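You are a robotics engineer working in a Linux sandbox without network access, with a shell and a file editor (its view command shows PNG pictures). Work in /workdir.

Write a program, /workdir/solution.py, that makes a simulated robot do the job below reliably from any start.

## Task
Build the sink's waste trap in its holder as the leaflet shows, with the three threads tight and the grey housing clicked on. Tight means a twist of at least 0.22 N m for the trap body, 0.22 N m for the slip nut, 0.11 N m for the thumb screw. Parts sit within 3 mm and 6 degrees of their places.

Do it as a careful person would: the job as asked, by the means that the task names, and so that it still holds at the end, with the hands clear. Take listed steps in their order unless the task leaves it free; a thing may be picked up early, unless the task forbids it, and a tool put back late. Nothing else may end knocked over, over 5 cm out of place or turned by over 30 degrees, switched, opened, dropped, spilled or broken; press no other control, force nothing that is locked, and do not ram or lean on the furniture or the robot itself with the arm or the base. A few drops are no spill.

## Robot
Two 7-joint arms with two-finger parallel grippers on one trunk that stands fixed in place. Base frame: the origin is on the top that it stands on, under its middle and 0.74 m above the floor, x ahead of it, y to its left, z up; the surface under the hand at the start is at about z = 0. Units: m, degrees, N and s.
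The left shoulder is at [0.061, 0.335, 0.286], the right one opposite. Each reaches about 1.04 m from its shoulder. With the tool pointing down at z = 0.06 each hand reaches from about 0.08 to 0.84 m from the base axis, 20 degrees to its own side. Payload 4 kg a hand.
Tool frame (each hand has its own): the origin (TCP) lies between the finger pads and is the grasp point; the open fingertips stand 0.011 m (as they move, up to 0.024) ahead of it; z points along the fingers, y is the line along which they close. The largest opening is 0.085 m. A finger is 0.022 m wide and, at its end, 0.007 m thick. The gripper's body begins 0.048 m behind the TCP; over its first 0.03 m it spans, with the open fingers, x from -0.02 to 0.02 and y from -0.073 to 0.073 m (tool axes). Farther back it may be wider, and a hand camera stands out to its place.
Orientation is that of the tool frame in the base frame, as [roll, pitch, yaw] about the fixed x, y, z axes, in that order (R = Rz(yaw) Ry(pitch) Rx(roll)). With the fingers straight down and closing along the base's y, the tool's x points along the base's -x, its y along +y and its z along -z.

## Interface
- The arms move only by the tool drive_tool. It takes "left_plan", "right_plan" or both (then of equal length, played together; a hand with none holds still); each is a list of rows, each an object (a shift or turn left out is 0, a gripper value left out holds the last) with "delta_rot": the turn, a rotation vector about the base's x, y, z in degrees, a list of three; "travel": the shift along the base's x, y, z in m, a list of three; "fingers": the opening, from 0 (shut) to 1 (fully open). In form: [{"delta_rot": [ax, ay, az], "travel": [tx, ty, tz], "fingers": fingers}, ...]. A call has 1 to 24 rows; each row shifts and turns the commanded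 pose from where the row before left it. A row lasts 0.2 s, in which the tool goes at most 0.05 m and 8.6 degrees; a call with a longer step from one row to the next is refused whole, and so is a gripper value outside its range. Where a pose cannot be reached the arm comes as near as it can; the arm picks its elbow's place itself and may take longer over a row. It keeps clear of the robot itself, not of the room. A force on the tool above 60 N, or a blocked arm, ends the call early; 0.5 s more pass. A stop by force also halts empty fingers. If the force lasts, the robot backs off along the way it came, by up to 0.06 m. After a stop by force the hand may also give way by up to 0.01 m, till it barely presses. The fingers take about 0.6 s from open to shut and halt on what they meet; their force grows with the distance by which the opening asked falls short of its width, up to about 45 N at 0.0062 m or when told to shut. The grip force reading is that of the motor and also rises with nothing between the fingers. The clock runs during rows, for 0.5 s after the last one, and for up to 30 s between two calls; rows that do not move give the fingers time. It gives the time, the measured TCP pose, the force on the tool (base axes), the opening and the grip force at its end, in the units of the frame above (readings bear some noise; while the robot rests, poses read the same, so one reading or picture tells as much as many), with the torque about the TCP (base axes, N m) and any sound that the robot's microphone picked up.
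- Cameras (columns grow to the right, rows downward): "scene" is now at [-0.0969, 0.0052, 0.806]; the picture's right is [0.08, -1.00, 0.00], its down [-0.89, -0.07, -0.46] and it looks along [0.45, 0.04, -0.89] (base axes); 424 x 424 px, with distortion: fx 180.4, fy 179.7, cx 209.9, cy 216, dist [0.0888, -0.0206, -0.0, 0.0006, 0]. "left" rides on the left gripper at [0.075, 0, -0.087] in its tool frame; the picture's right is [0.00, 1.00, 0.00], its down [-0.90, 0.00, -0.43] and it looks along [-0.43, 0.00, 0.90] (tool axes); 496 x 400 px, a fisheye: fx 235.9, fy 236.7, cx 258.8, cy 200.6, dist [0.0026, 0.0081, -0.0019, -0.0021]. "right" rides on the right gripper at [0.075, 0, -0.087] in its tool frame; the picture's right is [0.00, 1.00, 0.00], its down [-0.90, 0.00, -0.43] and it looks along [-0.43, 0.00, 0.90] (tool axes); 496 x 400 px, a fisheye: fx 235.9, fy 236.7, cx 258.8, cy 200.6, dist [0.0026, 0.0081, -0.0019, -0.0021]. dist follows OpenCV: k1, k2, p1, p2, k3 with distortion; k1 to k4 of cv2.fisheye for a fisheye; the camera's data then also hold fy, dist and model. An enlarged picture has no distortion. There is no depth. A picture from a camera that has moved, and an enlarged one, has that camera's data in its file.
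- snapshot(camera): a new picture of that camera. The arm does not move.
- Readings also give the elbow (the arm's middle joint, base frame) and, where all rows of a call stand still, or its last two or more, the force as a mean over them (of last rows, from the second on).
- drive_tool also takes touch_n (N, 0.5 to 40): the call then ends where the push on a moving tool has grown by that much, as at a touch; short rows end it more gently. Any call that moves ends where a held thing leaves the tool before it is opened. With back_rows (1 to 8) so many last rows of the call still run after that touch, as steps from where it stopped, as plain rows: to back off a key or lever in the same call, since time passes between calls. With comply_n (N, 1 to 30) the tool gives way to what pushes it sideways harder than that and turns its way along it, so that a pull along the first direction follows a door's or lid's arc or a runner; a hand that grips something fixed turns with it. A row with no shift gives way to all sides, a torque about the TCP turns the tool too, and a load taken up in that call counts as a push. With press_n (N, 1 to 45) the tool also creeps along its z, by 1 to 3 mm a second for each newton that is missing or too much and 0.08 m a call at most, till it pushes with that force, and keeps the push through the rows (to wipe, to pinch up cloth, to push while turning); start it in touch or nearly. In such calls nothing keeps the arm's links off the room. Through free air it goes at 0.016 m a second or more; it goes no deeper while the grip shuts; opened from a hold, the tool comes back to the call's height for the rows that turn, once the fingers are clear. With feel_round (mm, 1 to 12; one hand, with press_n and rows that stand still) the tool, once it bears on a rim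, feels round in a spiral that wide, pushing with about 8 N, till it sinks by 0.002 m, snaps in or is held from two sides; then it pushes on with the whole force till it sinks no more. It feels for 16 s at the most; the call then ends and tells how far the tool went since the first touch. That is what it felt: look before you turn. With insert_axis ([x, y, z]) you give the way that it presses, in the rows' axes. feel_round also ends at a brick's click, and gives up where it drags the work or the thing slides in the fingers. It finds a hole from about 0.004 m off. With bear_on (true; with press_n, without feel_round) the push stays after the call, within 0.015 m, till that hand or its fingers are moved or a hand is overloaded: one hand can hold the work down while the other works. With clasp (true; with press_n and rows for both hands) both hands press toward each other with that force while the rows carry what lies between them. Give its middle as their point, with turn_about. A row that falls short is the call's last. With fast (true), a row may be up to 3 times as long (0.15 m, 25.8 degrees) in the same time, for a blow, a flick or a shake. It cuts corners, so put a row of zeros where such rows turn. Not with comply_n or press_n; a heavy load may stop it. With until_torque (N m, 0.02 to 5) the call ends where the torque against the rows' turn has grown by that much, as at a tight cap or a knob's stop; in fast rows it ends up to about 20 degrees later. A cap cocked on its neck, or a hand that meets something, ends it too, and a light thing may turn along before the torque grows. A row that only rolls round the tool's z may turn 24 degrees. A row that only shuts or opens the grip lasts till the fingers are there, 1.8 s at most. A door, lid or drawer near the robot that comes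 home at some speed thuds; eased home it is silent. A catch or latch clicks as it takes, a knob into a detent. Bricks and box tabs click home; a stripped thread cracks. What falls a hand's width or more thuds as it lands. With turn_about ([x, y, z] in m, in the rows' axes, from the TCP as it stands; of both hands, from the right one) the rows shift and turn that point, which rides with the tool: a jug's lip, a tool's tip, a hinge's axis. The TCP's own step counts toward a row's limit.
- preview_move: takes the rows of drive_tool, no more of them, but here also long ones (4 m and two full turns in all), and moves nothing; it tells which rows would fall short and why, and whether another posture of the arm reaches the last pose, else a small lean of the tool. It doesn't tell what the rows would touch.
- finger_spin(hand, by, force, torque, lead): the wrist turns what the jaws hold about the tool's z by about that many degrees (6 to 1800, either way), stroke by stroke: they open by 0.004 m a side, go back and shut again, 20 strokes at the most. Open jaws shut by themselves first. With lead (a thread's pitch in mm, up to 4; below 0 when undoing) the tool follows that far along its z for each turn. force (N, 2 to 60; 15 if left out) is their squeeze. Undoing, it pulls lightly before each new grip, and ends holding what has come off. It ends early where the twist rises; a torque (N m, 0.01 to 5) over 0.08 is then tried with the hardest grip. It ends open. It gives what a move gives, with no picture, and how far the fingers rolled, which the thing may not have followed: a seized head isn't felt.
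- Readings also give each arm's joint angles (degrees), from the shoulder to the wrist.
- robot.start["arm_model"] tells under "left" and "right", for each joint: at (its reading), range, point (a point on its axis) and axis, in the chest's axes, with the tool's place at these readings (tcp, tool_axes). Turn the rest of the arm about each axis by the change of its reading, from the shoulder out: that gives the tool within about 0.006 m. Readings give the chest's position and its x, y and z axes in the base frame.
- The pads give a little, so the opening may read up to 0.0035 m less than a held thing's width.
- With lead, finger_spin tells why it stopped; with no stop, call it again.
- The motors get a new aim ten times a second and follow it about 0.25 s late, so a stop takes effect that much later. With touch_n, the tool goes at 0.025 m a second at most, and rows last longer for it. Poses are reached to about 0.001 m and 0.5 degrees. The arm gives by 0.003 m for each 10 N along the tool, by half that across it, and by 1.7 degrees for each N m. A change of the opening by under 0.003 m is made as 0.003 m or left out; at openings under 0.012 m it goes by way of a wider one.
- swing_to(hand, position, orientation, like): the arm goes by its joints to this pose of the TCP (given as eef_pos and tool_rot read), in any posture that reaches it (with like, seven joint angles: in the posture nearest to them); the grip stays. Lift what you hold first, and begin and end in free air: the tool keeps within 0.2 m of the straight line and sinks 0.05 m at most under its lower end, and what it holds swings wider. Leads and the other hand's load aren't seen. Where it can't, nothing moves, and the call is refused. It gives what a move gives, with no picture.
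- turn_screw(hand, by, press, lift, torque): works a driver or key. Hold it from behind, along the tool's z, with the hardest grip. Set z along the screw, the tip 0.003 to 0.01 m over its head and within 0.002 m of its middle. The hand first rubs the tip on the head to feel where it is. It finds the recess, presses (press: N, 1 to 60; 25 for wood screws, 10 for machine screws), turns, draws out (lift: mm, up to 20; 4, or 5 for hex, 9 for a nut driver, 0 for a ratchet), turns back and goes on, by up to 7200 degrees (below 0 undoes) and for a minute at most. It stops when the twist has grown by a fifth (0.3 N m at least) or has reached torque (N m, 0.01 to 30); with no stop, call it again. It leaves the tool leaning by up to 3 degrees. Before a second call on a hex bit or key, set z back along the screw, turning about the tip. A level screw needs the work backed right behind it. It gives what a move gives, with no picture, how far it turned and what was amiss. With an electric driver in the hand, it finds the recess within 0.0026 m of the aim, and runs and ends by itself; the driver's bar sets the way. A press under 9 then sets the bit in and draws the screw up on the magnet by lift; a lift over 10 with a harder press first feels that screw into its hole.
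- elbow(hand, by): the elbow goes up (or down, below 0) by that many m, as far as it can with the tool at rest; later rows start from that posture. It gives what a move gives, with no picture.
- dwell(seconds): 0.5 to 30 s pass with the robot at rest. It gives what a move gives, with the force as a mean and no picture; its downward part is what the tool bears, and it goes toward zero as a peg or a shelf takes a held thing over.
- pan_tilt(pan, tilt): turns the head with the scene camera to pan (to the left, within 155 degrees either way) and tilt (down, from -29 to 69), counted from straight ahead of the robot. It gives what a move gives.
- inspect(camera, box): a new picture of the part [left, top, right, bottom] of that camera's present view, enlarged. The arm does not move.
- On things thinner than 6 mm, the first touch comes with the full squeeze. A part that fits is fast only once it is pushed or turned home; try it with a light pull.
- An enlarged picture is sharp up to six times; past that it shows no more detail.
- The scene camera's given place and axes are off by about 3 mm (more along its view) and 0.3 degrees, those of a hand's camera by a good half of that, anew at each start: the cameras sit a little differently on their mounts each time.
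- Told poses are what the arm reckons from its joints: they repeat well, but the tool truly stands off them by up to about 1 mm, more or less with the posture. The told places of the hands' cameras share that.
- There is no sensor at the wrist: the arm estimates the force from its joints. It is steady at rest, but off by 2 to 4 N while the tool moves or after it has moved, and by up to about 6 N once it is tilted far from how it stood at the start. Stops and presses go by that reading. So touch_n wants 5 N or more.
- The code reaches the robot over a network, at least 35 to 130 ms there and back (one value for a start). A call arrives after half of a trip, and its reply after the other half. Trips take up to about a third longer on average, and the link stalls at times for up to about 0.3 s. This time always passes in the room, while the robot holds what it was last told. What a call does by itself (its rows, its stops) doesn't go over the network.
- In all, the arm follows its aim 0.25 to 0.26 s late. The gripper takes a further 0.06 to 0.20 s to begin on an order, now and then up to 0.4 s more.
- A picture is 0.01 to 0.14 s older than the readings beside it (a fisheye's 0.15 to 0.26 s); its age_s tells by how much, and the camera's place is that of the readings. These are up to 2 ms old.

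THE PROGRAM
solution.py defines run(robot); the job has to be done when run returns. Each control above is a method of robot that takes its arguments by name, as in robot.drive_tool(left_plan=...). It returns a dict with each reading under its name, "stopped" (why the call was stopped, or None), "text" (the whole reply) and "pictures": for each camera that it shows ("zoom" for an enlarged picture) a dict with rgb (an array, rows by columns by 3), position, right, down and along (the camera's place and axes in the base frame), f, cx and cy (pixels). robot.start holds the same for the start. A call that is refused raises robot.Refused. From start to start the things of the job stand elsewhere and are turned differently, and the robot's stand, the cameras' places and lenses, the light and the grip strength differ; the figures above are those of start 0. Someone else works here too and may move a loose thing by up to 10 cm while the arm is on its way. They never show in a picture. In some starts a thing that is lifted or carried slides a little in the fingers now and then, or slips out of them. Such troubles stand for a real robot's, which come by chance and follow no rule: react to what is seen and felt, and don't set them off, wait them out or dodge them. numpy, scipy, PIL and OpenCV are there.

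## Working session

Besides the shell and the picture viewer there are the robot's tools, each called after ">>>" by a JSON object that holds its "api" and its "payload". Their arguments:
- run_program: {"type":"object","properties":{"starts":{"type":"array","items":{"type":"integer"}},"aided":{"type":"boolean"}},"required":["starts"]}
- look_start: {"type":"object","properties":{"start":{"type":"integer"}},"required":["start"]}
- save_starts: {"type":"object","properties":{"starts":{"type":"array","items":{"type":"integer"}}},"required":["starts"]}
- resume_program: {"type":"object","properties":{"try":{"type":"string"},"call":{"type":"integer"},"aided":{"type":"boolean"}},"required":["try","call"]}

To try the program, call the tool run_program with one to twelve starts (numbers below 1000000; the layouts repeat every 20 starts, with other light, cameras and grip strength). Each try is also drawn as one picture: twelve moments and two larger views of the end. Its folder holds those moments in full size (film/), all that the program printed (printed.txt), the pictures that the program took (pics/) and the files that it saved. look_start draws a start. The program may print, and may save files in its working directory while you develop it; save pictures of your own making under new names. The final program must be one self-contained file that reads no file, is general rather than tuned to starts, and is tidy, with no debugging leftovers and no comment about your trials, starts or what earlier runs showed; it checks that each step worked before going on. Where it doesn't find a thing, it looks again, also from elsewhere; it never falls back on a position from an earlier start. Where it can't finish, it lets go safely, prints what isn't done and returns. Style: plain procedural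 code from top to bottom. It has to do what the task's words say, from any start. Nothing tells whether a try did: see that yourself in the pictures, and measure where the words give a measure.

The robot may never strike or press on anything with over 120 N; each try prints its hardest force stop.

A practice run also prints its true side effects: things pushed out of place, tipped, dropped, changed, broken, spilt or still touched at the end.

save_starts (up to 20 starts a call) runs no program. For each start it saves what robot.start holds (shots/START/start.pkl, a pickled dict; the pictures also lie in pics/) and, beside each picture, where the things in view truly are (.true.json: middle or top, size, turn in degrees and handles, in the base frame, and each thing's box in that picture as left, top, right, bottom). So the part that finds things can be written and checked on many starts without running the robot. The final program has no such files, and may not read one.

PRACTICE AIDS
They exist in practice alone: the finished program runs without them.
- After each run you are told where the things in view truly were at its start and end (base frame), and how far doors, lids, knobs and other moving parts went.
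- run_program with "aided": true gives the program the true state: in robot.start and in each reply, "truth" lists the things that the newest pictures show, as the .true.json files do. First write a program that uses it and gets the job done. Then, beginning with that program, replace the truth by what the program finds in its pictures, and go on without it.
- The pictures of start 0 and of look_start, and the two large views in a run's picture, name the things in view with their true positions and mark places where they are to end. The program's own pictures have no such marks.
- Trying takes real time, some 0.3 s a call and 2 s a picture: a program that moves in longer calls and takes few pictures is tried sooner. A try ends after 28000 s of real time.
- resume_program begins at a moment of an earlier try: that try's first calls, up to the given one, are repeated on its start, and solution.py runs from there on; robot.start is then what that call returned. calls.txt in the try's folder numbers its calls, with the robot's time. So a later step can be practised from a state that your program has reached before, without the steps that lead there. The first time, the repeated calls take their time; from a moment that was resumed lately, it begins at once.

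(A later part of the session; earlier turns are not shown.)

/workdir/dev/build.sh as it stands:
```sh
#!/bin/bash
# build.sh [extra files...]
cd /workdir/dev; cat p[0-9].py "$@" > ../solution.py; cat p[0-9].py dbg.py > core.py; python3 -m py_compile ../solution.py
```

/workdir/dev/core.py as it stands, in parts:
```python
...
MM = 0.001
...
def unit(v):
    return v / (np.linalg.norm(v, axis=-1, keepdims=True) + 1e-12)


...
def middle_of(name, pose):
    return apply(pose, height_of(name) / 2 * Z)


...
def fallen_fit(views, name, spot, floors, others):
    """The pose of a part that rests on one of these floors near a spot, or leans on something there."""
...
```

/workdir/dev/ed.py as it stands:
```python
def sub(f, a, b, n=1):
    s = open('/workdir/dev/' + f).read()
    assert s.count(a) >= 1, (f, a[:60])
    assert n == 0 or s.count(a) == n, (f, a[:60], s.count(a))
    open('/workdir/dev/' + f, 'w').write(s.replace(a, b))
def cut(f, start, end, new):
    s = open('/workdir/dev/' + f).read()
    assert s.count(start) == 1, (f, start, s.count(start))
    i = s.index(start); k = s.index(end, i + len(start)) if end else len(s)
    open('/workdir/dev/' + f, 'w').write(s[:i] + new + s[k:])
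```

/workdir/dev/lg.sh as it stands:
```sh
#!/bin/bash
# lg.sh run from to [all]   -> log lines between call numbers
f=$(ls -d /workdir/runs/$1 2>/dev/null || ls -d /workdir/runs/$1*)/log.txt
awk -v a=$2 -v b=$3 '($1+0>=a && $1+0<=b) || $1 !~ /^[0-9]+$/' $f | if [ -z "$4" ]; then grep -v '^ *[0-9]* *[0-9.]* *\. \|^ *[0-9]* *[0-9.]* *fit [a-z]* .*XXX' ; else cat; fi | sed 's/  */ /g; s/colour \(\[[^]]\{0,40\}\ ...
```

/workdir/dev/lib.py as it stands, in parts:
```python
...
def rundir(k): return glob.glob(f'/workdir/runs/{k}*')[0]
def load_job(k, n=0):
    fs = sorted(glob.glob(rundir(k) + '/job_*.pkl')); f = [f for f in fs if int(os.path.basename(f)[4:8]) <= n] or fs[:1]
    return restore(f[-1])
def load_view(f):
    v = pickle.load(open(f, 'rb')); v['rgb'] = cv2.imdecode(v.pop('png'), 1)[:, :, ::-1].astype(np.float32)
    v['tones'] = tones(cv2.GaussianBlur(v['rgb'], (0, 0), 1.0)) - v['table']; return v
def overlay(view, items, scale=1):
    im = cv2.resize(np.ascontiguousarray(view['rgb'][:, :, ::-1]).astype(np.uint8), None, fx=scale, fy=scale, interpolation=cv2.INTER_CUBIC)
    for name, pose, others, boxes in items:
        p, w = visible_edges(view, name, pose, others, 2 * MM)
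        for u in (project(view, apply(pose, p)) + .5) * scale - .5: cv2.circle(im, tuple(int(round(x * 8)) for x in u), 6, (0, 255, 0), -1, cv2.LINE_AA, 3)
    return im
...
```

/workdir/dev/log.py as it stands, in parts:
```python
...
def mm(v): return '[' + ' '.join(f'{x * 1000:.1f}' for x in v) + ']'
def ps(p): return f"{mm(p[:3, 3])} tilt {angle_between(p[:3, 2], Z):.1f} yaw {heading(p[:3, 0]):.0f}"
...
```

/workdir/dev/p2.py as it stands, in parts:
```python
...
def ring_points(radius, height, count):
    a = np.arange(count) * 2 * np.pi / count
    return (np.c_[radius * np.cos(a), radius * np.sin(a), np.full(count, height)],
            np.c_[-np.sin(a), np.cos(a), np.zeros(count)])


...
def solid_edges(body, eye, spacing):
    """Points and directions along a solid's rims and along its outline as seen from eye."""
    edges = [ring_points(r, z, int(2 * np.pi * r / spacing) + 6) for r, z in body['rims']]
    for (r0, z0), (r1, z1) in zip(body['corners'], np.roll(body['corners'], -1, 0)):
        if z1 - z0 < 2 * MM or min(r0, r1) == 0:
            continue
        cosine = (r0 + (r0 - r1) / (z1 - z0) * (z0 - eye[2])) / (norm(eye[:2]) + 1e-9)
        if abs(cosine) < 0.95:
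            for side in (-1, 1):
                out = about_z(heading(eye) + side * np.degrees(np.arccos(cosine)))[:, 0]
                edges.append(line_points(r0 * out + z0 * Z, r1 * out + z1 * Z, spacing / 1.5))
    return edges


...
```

>>> {"api": "resume_program", "payload": {"try": "046_start16", "call": 335, "aided": true}}

```text
start 16: the program ran to its end; ended at 804 s after 33 calls; force stops 0; side effects: none; picture: runs/056_start16/film.png
truly, at the start (base frame, m): trap cup middle [0.161, -0.209, 0.031], turned 56.0 degrees; cup seal middle [0.243, -0.027, 0.011], turned -86.0 degrees; dip tube middle [0.263, -0.312, 0.03], turned -175.0 degrees; inlet pipe middle [0.358, 0.107, 0.048], turned -133.0 degrees; pipe washer middle [0.328, -0.022, 0.012], turned -86.0 degrees; waste gasket middle [0.413, -0.016, 0.011], turned -86.0 degrees; waste strainer middle [0.411, 0.256, 0.006], turned -52.0 degrees; trap body middle [0.41, -0.349, 0.025], turned -105.0 degrees; slip nut middle [0.239, -0.121, 0.012], turned 5.0 degrees; waste housing middle [0.129, 0.156, 0.023], turned 8.0 degrees; thumb screw middle [0.307, 0.041, 0.01], turned 107.0 degrees; trap leaflet middle [0.625, -0.011, 0.133], turned -90.0 degrees; soap grate middle [0.378, -0.455, 0.007], turned -86.0 degrees; short flask middle [0.438, -0.535, 0.04], turned -90.0 degrees; black pump head middle [0.265, -0.46, 0.009], turned -90.0 degrees; seal rest middle [0.328, -0.022, 0.005], turned -86.0 degrees
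truly, at the end (base frame, m): trap cup middle [0.348, -0.15, 0.043], turned 89.0 degrees; cup seal middle [0.348, -0.15, 0.059], turned -84.0 degrees; dip tube middle [0.348, -0.15, 0.067], turned -172.0 degrees; inlet pipe middle [0.349, -0.15, 0.145], turned -133.0 degrees; pipe washer middle [0.349, -0.15, 0.146], turned -106.0 degrees; waste gasket middle [0.414, -0.014, 0.011], turned -86.0 degrees; waste strainer middle [0.411, 0.256, 0.006], turned -52.0 degrees; trap body middle [0.348, -0.166, 0.102], turned -91.0 degrees; slip nut middle [0.239, -0.121, 0.012], turned 5.0 degrees; waste housing middle [0.129, 0.156, 0.023], turned 8.0 degrees; thumb screw middle [0.307, 0.041, 0.01], turned 107.0 degrees; bamboo tray middle [0.308, 0.65, 0.018], turned -90.0 degrees; stone stand middle [0.323, -0.732, 0.011], turned -90.0 degrees; black collar middle [0.258, -0.535, 0.013], turned -90.0 degrees; neck seal middle [0.343, -0.545, 0.005], turned -90.0 degrees; black pump head middle [0.265, -0.46, 0.009], turned -90.0 degrees
built ['cup', 'seal', 'tube', 'body', 'pipe', 'washer']
```

```bash
cd /workdir/dev; for r in 054 055 056; do W=170 ./lg.sh $r 0 999 all | grep -v "inspec\|swing\| 3r -> \|> look_in\|< look_in\|> stand" | head -22; echo; done
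```

```text
 231 470.4 resumed /workdir/runs/051_start4/job_0231_seal.pkl
 231 470.4 > install seal
 231 470.4 > press_down seal
 234 483.9 . drive_ r 1r f=0.0 -> [297.6 -99.4 138.0] F[-0.7 -0.8 0.4] w0.0 j7 -119
 235 485.8 . drive_ r 7r -> [323.7 -93.2 110.2] F[-3.9 -1. 1.2] w0.0 j7 -118
 236 487.6 . drive_ r 6r {'touch_n': 8} -> [323.1 -93.4 97.6] F[-1.4 -0.7 2.4] w0.0 j7 -118
 237 488.9 . drive_ r 4r {'touch_n': 6} -> [329.0 -91.8 98.7] F[-2.8 -2. 0.5] w0.0 j7 -117
 238 490.0 . drive_ r 3r {'touch_n': 6} -> [329.2 -91.5 92.8] F[-1.6 -1. 2.2] w0.0 j7 -117
 239 491.8 . drive_ r 6r -> [329.2 -92.1 153.4] F[-1.9 -2. -1.5] w0.0 j7 -117
 240 493.1 . drive_ r 1r f=70.0 -> [328.7 -92.0 153.2] F[-1.7 -1.7 -1. ] w70.7 j7 -117
 242 495.4 . drive_ r 8r -> [270.8 -105.9 162.7] F[-1. -0.6 -0.4] w70.7 j7 -123
 244 497.6 . drive_ r 8r -> [328.5 -91.6 153.8] F[-3.6 -1.2 -0.6] w70.7 j7 -117
 244 497.6 fit2 seal q=0.81 [297.7 -99.8 57.7] tilt 3.0 yaw -0 | TRUE [299.0 -100.0 59.0] tilt 0 yaw -85.0 z [57.0 61.0] err [-1.3 0.1 0.7]
 244 497.6 > leave_off 
 246 506.6 end; real 15 cpu 4

 299 670.2 resumed /workdir/runs/046_start13/job_0299_washer.pkl
 299 670.2 > install washer
 299 670.2 > press_down washer
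 302 675.4 . drive_ l 1r f=0.0 -> [348.4 -51.2 259.3] F[ 0.1 -0.9 0.4] w0.0 j7 51
 303 677.2 . drive_ l 6r -> [365.3 -56.4 228.8] F[-1.3 -2.3 1.2] w0.0 j7 52
 304 678.9 . drive_ l 6r {'touch_n': 8} -> [365.3 -56.6 220.2] F[-0.6 -2.3 3.9] w0.0 j7 53
 305 680.3 . drive_ l 4r {'touch_n': 6} -> [371.5 -58.9 216.6] F[-2.7 -1.2 3.5] w0.0 j7 53
 306 681.9 . drive_ l 3r {'touch_n': 6} -> [372.4 -58.5 216.7] F[-3.4 -1.3 1.5] w0.0 j7 53 STOP r3 the force on the tool changed by as much as was asked; the commanded po
 307 683.7 . drive_ l 6r -> [371.0 -58.9 276.3] F[-1.7 -1.1 1.4] w0.0 j7 53
 308 685.0 . drive_ l 1r f=70.0 -> [371.1 -58.9 275.9] F[-1.9 -1.1 1.1] w70.5 j7 53
 310 687.3 . drive_ l 8r -> [313.1 -43.5 286.2] F[ 0.4 -0.1 1.3] w70.5 j7 48
 312 689.6 . drive_ l 8r -> [371.7 -58.8 275.5] F[-1.4 -0.7 -0.3] w70.5 j7 53
 312 689.6 fit2 washer q=0.80 [348.2 -50.9 142.3] tilt 11.3 yaw -0 | TRUE [348.0 -51.0 146.0] tilt 0 yaw -75.0 z [143.0 149.0] err [-0.0 -0.4 -0.7]
 312 689.6 > leave_off 
 314 698.1 end; real 17 cpu 3

 335 742.1 resumed /workdir/runs/046_start16/job_0335_washer.pkl
 335 742.1 > install washer
 335 742.1 > press_down washer
 338 747.3 . drive_ r 1r f=0.0 -> [348.5 -150.2 259.3] F[-1. -1.6 0.7] w0.0 j7 81
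 339 749.0 . drive_ r 6r -> [330.4 -158.5 229.2] F[ 1.3 -2.3 0.3] w0.0 j7 81
 340 750.4 . drive_ r 4r -> [330.4 -158.5 229.1] F[ 1.2 -2.2 0.2] w0.0 j7 81
 341 751.9 . drive_ r 4r -> [331.6 -157.2 229.3] F[ 0.5 -1.7 0. ] w0.0 j7 81
 342 753.2 . drive_ r 4r -> [331.5 -158.5 228.1] F[ 0.1 -1.7 -0.7] w0.0 j7 81
 343 754.6 . drive_ r 4r -> [330.5 -158.4 228.8] F[-0.5 -2.3 -0.3] w0.0 j7 81
 344 756.4 . drive_ r 6r {'touch_n': 8} -> [331.4 -157.9 217.4] F[ 0.6 -1.6 0.1] w0.0 j7 82
 345 757.8 . drive_ r 4r {'touch_n': 6} -> [325.3 -159.8 217.1] F[ 1.1 -2. 0.6] w0.0 j7 81
 346 759.0 . drive_ r 3r {'touch_n': 6} -> [325.6 -159.7 212.1] F[ 0.3 -1.3 0. ] w0.0 j7 81
 347 760.7 . drive_ r 6r -> [325.5 -160.4 272.4] F[-0.1 -1.9 -1.6] w0.0 j7 81
 348 761.9 . drive_ r 1r f=70.0 -> [325.5 -159.9 272.3] F[ 0.7 -1.9 0.4] w70.5 j7 81
 350 764.2 . drive_ r 8r -> [380.4 -136.5 282.3] F[-0.3 -3. -0.7] w70.5 j7 82
 352 766.5 . drive_ r 8r -> [325.5 -160.9 272.1] F[ 0.4 -2.2 -0.7] w70.5 j7 81
 352 766.5 fit2 washer q=0.74 [349.3 -150.0 186.7] tilt 18.5 yaw -0 | TRUE [348.0 -150.0 190.0] tilt 19 yaw -96.0 z [178.0 201.0] err [0.6 -0.6 -0.4]
 352 766.5 > press_down washer
 355 781.5 . drive_ r 1r f=0.0 -> [347.6 -150.4 258.9] F[-1.1 -2.5 -0.2] w0.0 j7 -85
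 356 783.3 . drive_ r 6r -> [363.3 -139.2 229.3] F[-0.6 -1.5 0.5] w0.0 j7 -85
 357 784.7 . drive_ r 4r -> [362.4 -140.4 229.1] F[ 0.1 -2.2 0.8] w0.0 j7 -85
 358 786.5 . drive_ r 6r {'touch_n': 8} -> [362.8 -140.4 217.2] F[-0.8 -1.2 0.2] w0.0 j7 -85
```

>>> {"api": "resume_program", "payload": {"try": "047_start19", "call": 195, "aided": true}}

```text
start 19: the program ran to its end; ended at 3274 s after 1042 calls; force stops 0; side effects: none; picture: runs/057_start19/film.png
truly, at the start (base frame, m): trap cup middle [0.26, -0.251, 0.031], turned 107.0 degrees; cup seal middle [0.214, 0.002, 0.011], turned -94.0 degrees; dip tube middle [0.251, -0.12, 0.03], turned -18.0 degrees; inlet pipe middle [0.434, -0.128, 0.048], turned 99.0 degrees; pipe washer middle [0.299, -0.004, 0.012], turned -94.0 degrees; waste gasket middle [0.384, -0.01, 0.011], turned -94.0 degrees; waste strainer middle [0.484, 0.219, 0.006], turned -21.0 degrees; trap body middle [0.34, -0.369, 0.025], turned -170.0 degrees; slip nut middle [0.158, 0.098, 0.012], turned -170.0 degrees; waste housing middle [0.305, 0.094, 0.023], turned 167.0 degrees; thumb screw middle [0.453, 0.086, 0.01], turned -7.0 degrees; screw block middle [0.288, 0.165, 0.011], turned -90.0 degrees; seal rest middle [0.299, -0.004, 0.005], turned -94.0 degrees; trap leaflet middle [0.622, -0.09, 0.133], turned -90.0 degrees; soap grate middle [0.378, -0.455, 0.007], turned -86.0 degrees
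truly, at the end (base frame, m): trap cup middle [0.348, -0.15, 0.043], turned 31.0 degrees; cup seal middle [0.321, -0.078, 0.029], turned 47.0 degrees; dip tube middle [0.251, -0.12, 0.03], turned -18.0 degrees; inlet pipe middle [0.434, -0.128, 0.048], turned 99.0 degrees; pipe washer middle [0.299, -0.004, 0.012], turned -94.0 degrees; waste gasket middle [0.384, -0.01, 0.011], turned -94.0 degrees; waste strainer middle [0.484, 0.219, 0.006], turned -21.0 degrees; trap body middle [0.34, -0.369, 0.025], turned -170.0 degrees; slip nut middle [0.158, 0.098, 0.012], turned -170.0 degrees; waste housing middle [0.305, 0.094, 0.023], turned 167.0 degrees; thumb screw middle [0.453, 0.086, 0.01], turned -7.0 degrees; bamboo tray middle [0.308, 0.65, 0.018], turned -90.0 degrees; stone stand middle [0.323, -0.732, 0.011], turned -90.0 degrees; black collar middle [0.258, -0.535, 0.013], turned -90.0 degrees; neck seal middle [0.343, -0.545, 0.005], turned -90.0 degrees; black pump head middle [0.265, -0.46, 0.009], turned -90.0 degrees
Setback: the seal is not where it was seen.
Setback: the seal is nowhere to be seen.
Setback: the seal is not where it was seen.
Setback: the seal is not where it was seen.
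Setback: the seal is not where it was seen.
Setback: the fingers did not get hold of the seal.
Setback: the seal is nowhere to be seen.
Setback: the seal is nowhere to be seen.
built ['cup']
```

>>> {"api": "resume_program", "payload": {"try": "047_start18", "call": 193, "aided": true}}

```text
start 18: the program ran to its end; ended at 661 s after 125 calls; force stops 0; side effects: none; picture: runs/058_start18/film.png
truly, at the start (base frame, m): trap cup middle [0.181, -0.114, 0.031], turned 37.0 degrees; cup seal middle [0.18, 0.264, 0.011], turned -94.0 degrees; dip tube middle [0.269, -0.122, 0.03], turned -92.0 degrees; inlet pipe middle [0.213, 0.36, 0.048], turned -105.0 degrees; pipe washer middle [0.265, 0.258, 0.012], turned -94.0 degrees; waste gasket middle [0.35, 0.253, 0.011], turned -94.0 degrees; waste strainer middle [0.272, 0.429, 0.006], turned -166.0 degrees; trap body middle [0.147, 0.02, 0.025], turned -24.0 degrees; slip nut middle [0.019, 0.106, 0.012], turned 170.0 degrees; waste housing middle [0.027, 0.465, 0.023], turned 170.0 degrees; thumb screw middle [0.24, 0.188, 0.01], turned -97.0 degrees; trap leaflet middle [0.514, 0.082, 0.133], turned -90.0 degrees; soap grate middle [0.278, -0.205, 0.007], turned -86.0 degrees; seal rest middle [0.265, 0.258, 0.005], turned -94.0 degrees; short flask middle [0.338, -0.285, 0.04], turned -90.0 degrees; black pump head middle [0.164, -0.21, 0.009], turned -90.0 degrees
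truly, at the end (base frame, m): trap cup middle [0.248, 0.1, 0.043], turned 151.0 degrees; cup seal middle [0.249, 0.1, 0.059], turned -82.0 degrees; dip tube middle [0.269, -0.122, 0.03], turned -92.0 degrees; inlet pipe middle [0.213, 0.36, 0.048], turned -105.0 degrees; pipe washer middle [0.266, 0.258, 0.012], turned -94.0 degrees; waste gasket middle [0.351, 0.253, 0.011], turned -94.0 degrees; waste strainer middle [0.272, 0.429, 0.006], turned -166.0 degrees; trap body middle [0.342, -0.046, 0.025], turned -50.0 degrees; slip nut middle [0.019, 0.106, 0.012], turned 170.0 degrees; waste housing middle [0.027, 0.465, 0.023], turned 170.0 degrees; thumb screw middle [0.244, 0.178, 0.01], turned -152.0 degrees; long pump tube middle [0.308, -0.814, 0.07], turned -90.0 degrees; short pump tube middle [0.308, -0.866, 0.085], turned -90.0 degrees; tall flask middle [0.338, -0.685, 0.055], turned -90.0 degrees; pump block middle [0.308, -0.84, 0.047], turned -90.0 degrees; bristle head middle [0.343, -0.585, 0.023], turned -90.0 degrees
Setback: the fingers did not get hold of the seal.
Setback: something is in the way of the fingers.
Setback: something is in the way of the fingers.
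Setback: the seal is not where it was seen.
Setback: something is in the way of the fingers.
built ['cup', 'seal']
```

```bash
cd /workdir/dev; W=170 ./lg.sh 057 0 400 | head -50; W=170 ./lg.sh 058 0 400 | head -50; grep "fit. washer" ../runs/047_start4/log.txt | sed 's/  */ /g' | cut -c1-150 | sed -n '2,4p'
```

```text
 195 424.1 resumed /workdir/runs/047_start19/job_0195_seal.pkl
 195 424.1 > install seal
 195 424.1 > look_where_left seal
 195 424.1 > stand_over_trap seal
 197 431.1 > look_in_trap left seal
 201 435.7 fit2 seal q=0.24 [354.4 -148.8 58.2] tilt 22.6 yaw -1 | TRUE [321.0 -78.0 29.0] tilt 88 yaw 47.0 z [-10.0 68.0] err [34.1 -70.5 31.0]
 201 435.7 !! look_in_trap: the seal is not to be seen on the trap
 201 435.7 > study seal 
 212 460.9 fit2 seal q=0.00 [347.9 -153.2 69.1] tilt 23.5 yaw -0 | TRUE [321.0 -78.0 29.0] tilt 88 yaw 47.0 z [-10.0 68.0] err [27.7 -75.3 41.9]
 212 460.9 fit2 seal q=0.00 [349.7 -152.3 56.6] tilt 19.4 yaw 11 | TRUE [321.0 -78.0 29.0] tilt 88 yaw 47.0 z [-10.0 68.0] err [28.9 -74.9 29.5]
 212 460.9 fit2 seal q=0.00 [350.4 -150.5 55.1] tilt 23.6 yaw -3 | TRUE [321.0 -78.0 29.0] tilt 88 yaw 47.0 z [-10.0 68.0] err [30.1 -72.1 27.9]
 212 460.9 fit2 seal q=0.00 [350.1 -150.6 55.3] tilt 24.9 yaw -9 | TRUE [321.0 -78.0 29.0] tilt 88 yaw 47.0 z [-10.0 68.0] err [29.9 -72.2 28.0]
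 212 460.9 > search seal
 212 460.9 > look_down 
 216 476.2 found seal [319.9 -82.3 28.5] tilt 88.0 yaw 50
 216 476.2 missing []
 216 476.2 > study seal
 222 484.4 fit2 seal q=0.38 [320.6 -78.6 31.6] tilt 88.7 yaw 48 | TRUE [321.0 -78.0 29.0] tilt 88 yaw 47.0 z [-10.0 68.0] err [-1.9 0.7 2.7]
 222 484.4 fit2 seal q=0.39 [323.3 -79.2 27.7] tilt 84.6 yaw 47 | TRUE [321.0 -78.0 29.0] tilt 88 yaw 47.0 z [-10.0 68.0] err [0.8 0.0 -1.1]
 222 484.4 fit2 seal q=0.40 [324.4 -79.5 26.9] tilt 86.6 yaw 48 | TRUE [321.0 -78.0 29.0] tilt 88 yaw 47.0 z [-10.0 68.0] err [1.9 -0.3 -1.9]
 222 484.4 fit2 seal q=0.41 [324.4 -79.5 26.9] tilt 86.6 yaw 47 | TRUE [321.0 -78.0 29.0] tilt 88 yaw 47.0 z [-10.0 68.0] err [1.9 -0.3 -2.0]
 222 484.4 > study seal
 228 500.9 fit2 seal q=0.39 [324.0 -79.2 27.3] tilt 85.4 yaw 46 | TRUE [321.0 -78.0 29.0] tilt 88 yaw 47.0 z [-10.0 68.0] err [1.5 0.0 -1.6]
 228 500.9 fit2 seal q=0.40 [322.2 -80.2 33.4] tilt 88.7 yaw 49 | TRUE [321.0 -78.0 29.0] tilt 88 yaw 47.0 z [-10.0 68.0] err [-0.3 -1.0 4.5]
 228 500.9 fit2 seal q=0.39 [324.0 -79.2 27.3] tilt 85.5 yaw 47 | TRUE [321.0 -78.0 29.0] tilt 88 yaw 47.0 z [-10.0 68.0] err [1.5 0.0 -1.6]
 228 500.9 fit2 seal q=0.40 [322.2 -80.2 33.4] tilt 88.7 yaw 48 | TRUE [321.0 -78.0 29.0] tilt 88 yaw 47.0 z [-10.0 68.0] err [-0.3 -1.0 4.5]
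 228 500.9 > study seal
 234 517.1 fit2 seal q=0.21 [333.2 -81.2 27.4] tilt 84.4 yaw -3 | TRUE [321.0 -78.0 29.0] tilt 88 yaw 47.0 z [-10.0 68.0] err [14.1 -3.4 -1.4]
 234 517.1 fit2 seal q=0.24 [333.4 -75.1 26.2] tilt 83.0 yaw -35 | TRUE [321.0 -78.0 29.0] tilt 88 yaw 47.0 z [-10.0 68.0] err [14.3 2.8 -2.6]
 234 517.1 fit2 seal q=0.24 [333.0 -75.7 28.1] tilt 83.6 yaw -53 | TRUE [321.0 -78.0 29.0] tilt 88 yaw 47.0 z [-10.0 68.0] err [13.9 2.2 -0.7]
 234 517.1 fit2 seal q=0.24 [332.6 -75.0 29.9] tilt 84.3 yaw -15 | TRUE [321.0 -78.0 29.0] tilt 88 yaw 47.0 z [-10.0 68.0] err [13.6 2.9 1.1]
 234 517.1 > survey 
 246 535.4 missing ['seal']
 246 535.4 > study seal
 254 565.1 fit2 seal q=0.00 [475.5 214.3 22.5] tilt 59.8 yaw -20 | TRUE [321.0 -78.0 29.0] tilt 88 yaw 47.0 z [-10.0 68.0] err [153.0 291.5 -5.5]
 254 565.1 fit2 seal q=0.00 [474.9 216.2 28.8] tilt 43.2 yaw -12 | TRUE [321.0 -78.0 29.0] tilt 88 yaw 47.0 z [-10.0 68.0] err [152.7 293.9 1.2]
 254 565.1 fit2 seal q=0.23 [475.2 215.6 22.8] tilt 49.1 yaw -6 | TRUE [321.0 -78.0 29.0] tilt 88 yaw 47.0 z [-10.0 68.0] err [152.8 293.1 -5.0]
 254 565.1 fit2 seal q=0.00 [478.2 218.8 19.1] tilt 41.7 yaw -21 | TRUE [321.0 -78.0 29.0] tilt 88 yaw 47.0 z [-10.0 68.0] err [156.0 296.5 -8.4]
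 254 565.1 > study seal
 260 578.0 fit2 seal q=0.00 [484.1 218.0 14.1] tilt 15.3 yaw -2 | TRUE [321.0 -78.0 29.0] tilt 88 yaw 47.0 z [-10.0 68.0] err [162.6 295.9 -13.1]
 260 578.0 fit2 seal q=0.00 [481.7 217.7 24.8] tilt 15.5 yaw -16 | TRUE [321.0 -78.0 29.0] tilt 88 yaw 47.0 z [-10.0 68.0] err [160.3 296.0 -2.3]
 260 578.0 fit2 seal q=0.00 [484.4 218.4 14.1] tilt 12.4 yaw -1 | TRUE [321.0 -78.0 29.0] tilt 88 yaw 47.0 z [-10.0 68.0] err [163.1 296.6 -13.0]
 260 578.0 fit2 seal q=0.00 [484.3 218.4 13.6] tilt 17.1 yaw -8 | TRUE [321.0 -78.0 29.0] tilt 88 yaw 47.0 z [-10.0 68.0] err [162.8 296.2 -13.6]
 260 578.0 > look_down 
 266 603.0 missing ['seal']
 266 603.0 > look_down 
 271 618.8 missing ['seal']
 271 618.8 > study seal
 277 629.8 fit2 seal q=0.00 [159.5 95.8 3.4] tilt 10.2 yaw -0 | TRUE [321.0 -78.0 29.0] tilt 88 yaw 47.0 z [-10.0 68.0] err [-161.2 173.9 -23.7]
 277 629.8 fit2 seal q=0.00 [159.5 97.9 -7.8] tilt 19.7 yaw 9 | TRUE [321.0 -78.0 29.0] tilt 88 yaw 47.0 z [-10.0 68.0] err [-161.1 176.3 -35.0]
 193 391.4 resumed /workdir/runs/047_start18/job_0193_seal.pkl
 193 391.4 > install seal
 193 391.4 > look_where_left seal
 193 391.4 > search seal
 193 391.4 > look_down 
 201 412.7 found seal [235.5 196.5 0.0] tilt 0.0 yaw 0
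 201 412.7 missing []
 201 412.7 > study seal
 207 420.3 fit2 seal q=0.85 [235.5 196.9 7.5] tilt 13.7 yaw 2 | TRUE [236.0 197.0 8.0] tilt 14 yaw -86.0 z [-2.0 19.0] err [-0.7 0.3 1.4]
 207 420.3 > pick_up seal right lean 15 w 3.7 room 3.7
 214 444.1 > look_at right seal
 215 444.1 fit1 seal q=0.80 [235.1 197.0 7.5] tilt 13.7 yaw 2 | TRUE [236.0 197.0 8.0] tilt 14 yaw -86.0 z [-2.0 19.0] err [-1.1 0.4 1.4]
 215 444.1 < look_at [235.1 197.0 7.5] tilt 13.7 yaw 2
 219 451.0 !! pick_up: the fingers did not get hold of the seal
 219 451.0 !! install: the fingers did not get hold of the seal
 219 451.0 > withdraw 
 221 455.6 > install seal
 221 455.6 > look_where_left seal
 221 455.6 > search seal
 221 455.6 > look_down 
 229 475.9 found seal [232.2 193.1 0.0] tilt 0.0 yaw 0
 229 475.9 missing []
 229 475.9 > study seal
 235 483.3 fit2 seal q=0.86 [232.7 193.5 5.2] tilt 10.3 yaw -0 | TRUE [233.0 193.0 7.0] tilt 10 yaw -85.0 z [-2.0 15.0] err [-0.5 0.8 0.1]
 235 483.3 > pick_up seal right lean 10 w 3.7 room 1.7
 242 508.6 > look_at right seal
 243 508.6 fit1 seal q=0.81 [231.9 193.5 5.2] tilt 10.3 yaw -0 | TRUE [233.0 193.0 7.0] tilt 10 yaw -85.0 z [-2.0 15.0] err [-1.3 0.8 0.1]
 243 508.6 < look_at [231.9 193.5 5.2] tilt 10.3 yaw -0
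 244 512.6 !! pick_up: something is in the way of the fingers
 244 512.6 !! install: something is in the way of the fingers
 244 512.6 > withdraw 
 246 516.5 > install seal
 246 516.5 > pick_up seal right lean 10 w 3.7 room 2.3
 249 519.5 > look_at right seal
 250 519.5 fit1 seal q=0.80 [233.3 191.0 5.2] tilt 10.3 yaw -0 | TRUE [234.0 191.0 7.0] tilt 10 yaw -85.0 z [-2.0 15.0] err [-0.9 0.3 0.1]
 250 519.5 < look_at [233.3 191.0 5.2] tilt 10.3 yaw -0
 251 523.4 !! pick_up: something is in the way of the fingers
 251 523.4 !! install: something is in the way of the fingers
 251 523.4 > withdraw 
 253 527.1 > install seal
 253 527.1 > pick_up seal right lean 23 w 3.7 room 2.0
 258 547.3 > look_at right seal
 259 547.3 fit1 seal q=0.55 [235.4 190.3 5.2] tilt 10.3 yaw -0 | TRUE [235.0 189.0 8.0] tilt 14 yaw -86.0 z [-2.0 19.0] err [0.2 1.6 -0.9]
 259 547.3 !! look_at: the seal is not where it was seen
 259 547.3 !! pick_up: the seal is not where it was seen
 259 547.3 !! install: the seal is not where it was seen
 259 547.3 > withdraw 
 261 551.5 > install seal
 261 551.5 > look_where_left seal
 261 551.5 > search seal
```

```bash
cd /workdir/dev; cat > /tmp/e.py <<'EOF'
import sys; sys.path.insert(0, '/workdir/dev')
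from ed import *
sub('p2.py', '''    edges = [ring_points(r, z, int(2 * np.pi * r / spacing) + 6) for r, z in body['rims']]
''', '''    rims, heights = body['rims'], body['corners'][:, 1]
    if heights.max() < 7 * MM and abs(unit(eye)[2]) < 0.35:
        # A ring that is seen edge-on shows the rims of its faces.
        rims = body['corners'][[heights.argmin(), heights.argmax()]]
    edges = [ring_points(r, z, int(2 * np.pi * r / spacing) + 6) for r, z in rims]
''')
EOF
python3 /tmp/e.py; cat > /tmp/w.py <<'EOF'
exec(open('/workdir/dev/lib.py').read())
load_job('057', 195); R=rundir('057'); ims=[]
for n in ('0222','0228'):
    views=[load_view(f'{R}/v{n}_seal{s}.pkl') for s in ('','_b')]
    others=views[0]['items'][0][2]
    t=time.time(); q,pose=fallen_fit(views,'seal',np.array([.32,-.082,.028]),(0,),others)
    print(q, ps(pose), mm(middle_of('seal',pose)), time.time()-t)
    ims+=[cv2.resize(overlay(v,[('seal',pose,others,())]),(330,330)) for v in views]
cv2.imwrite('/tmp/m.png',np.hstack(ims))
EOF
OMP_NUM_THREADS=1 python3 /tmp/w.py
```

```text
0.7646807301155433 [324.1 -79.5 27.4] tilt 88.2 yaw 49 [322.6 -78.2 27.5] 6.536086320877075
0.792981558812727 [324.1 -79.4 27.9] tilt 88.3 yaw 47 [322.6 -78.2 28.0] 2.6356513500213623
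```

View /tmp/m.png

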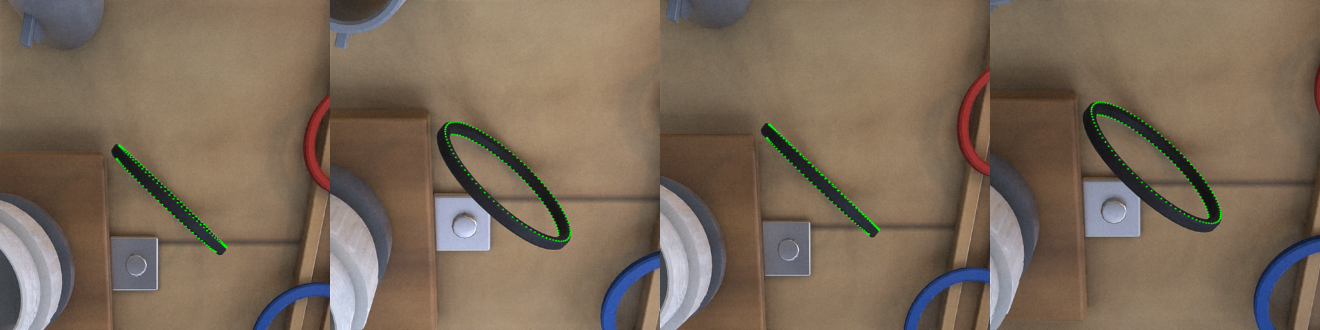

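```bash
cd /workdir/dev; echo 1 > inject.txt; echo none > until.txt; ./build.sh log.py
```

```text
(no output)
```

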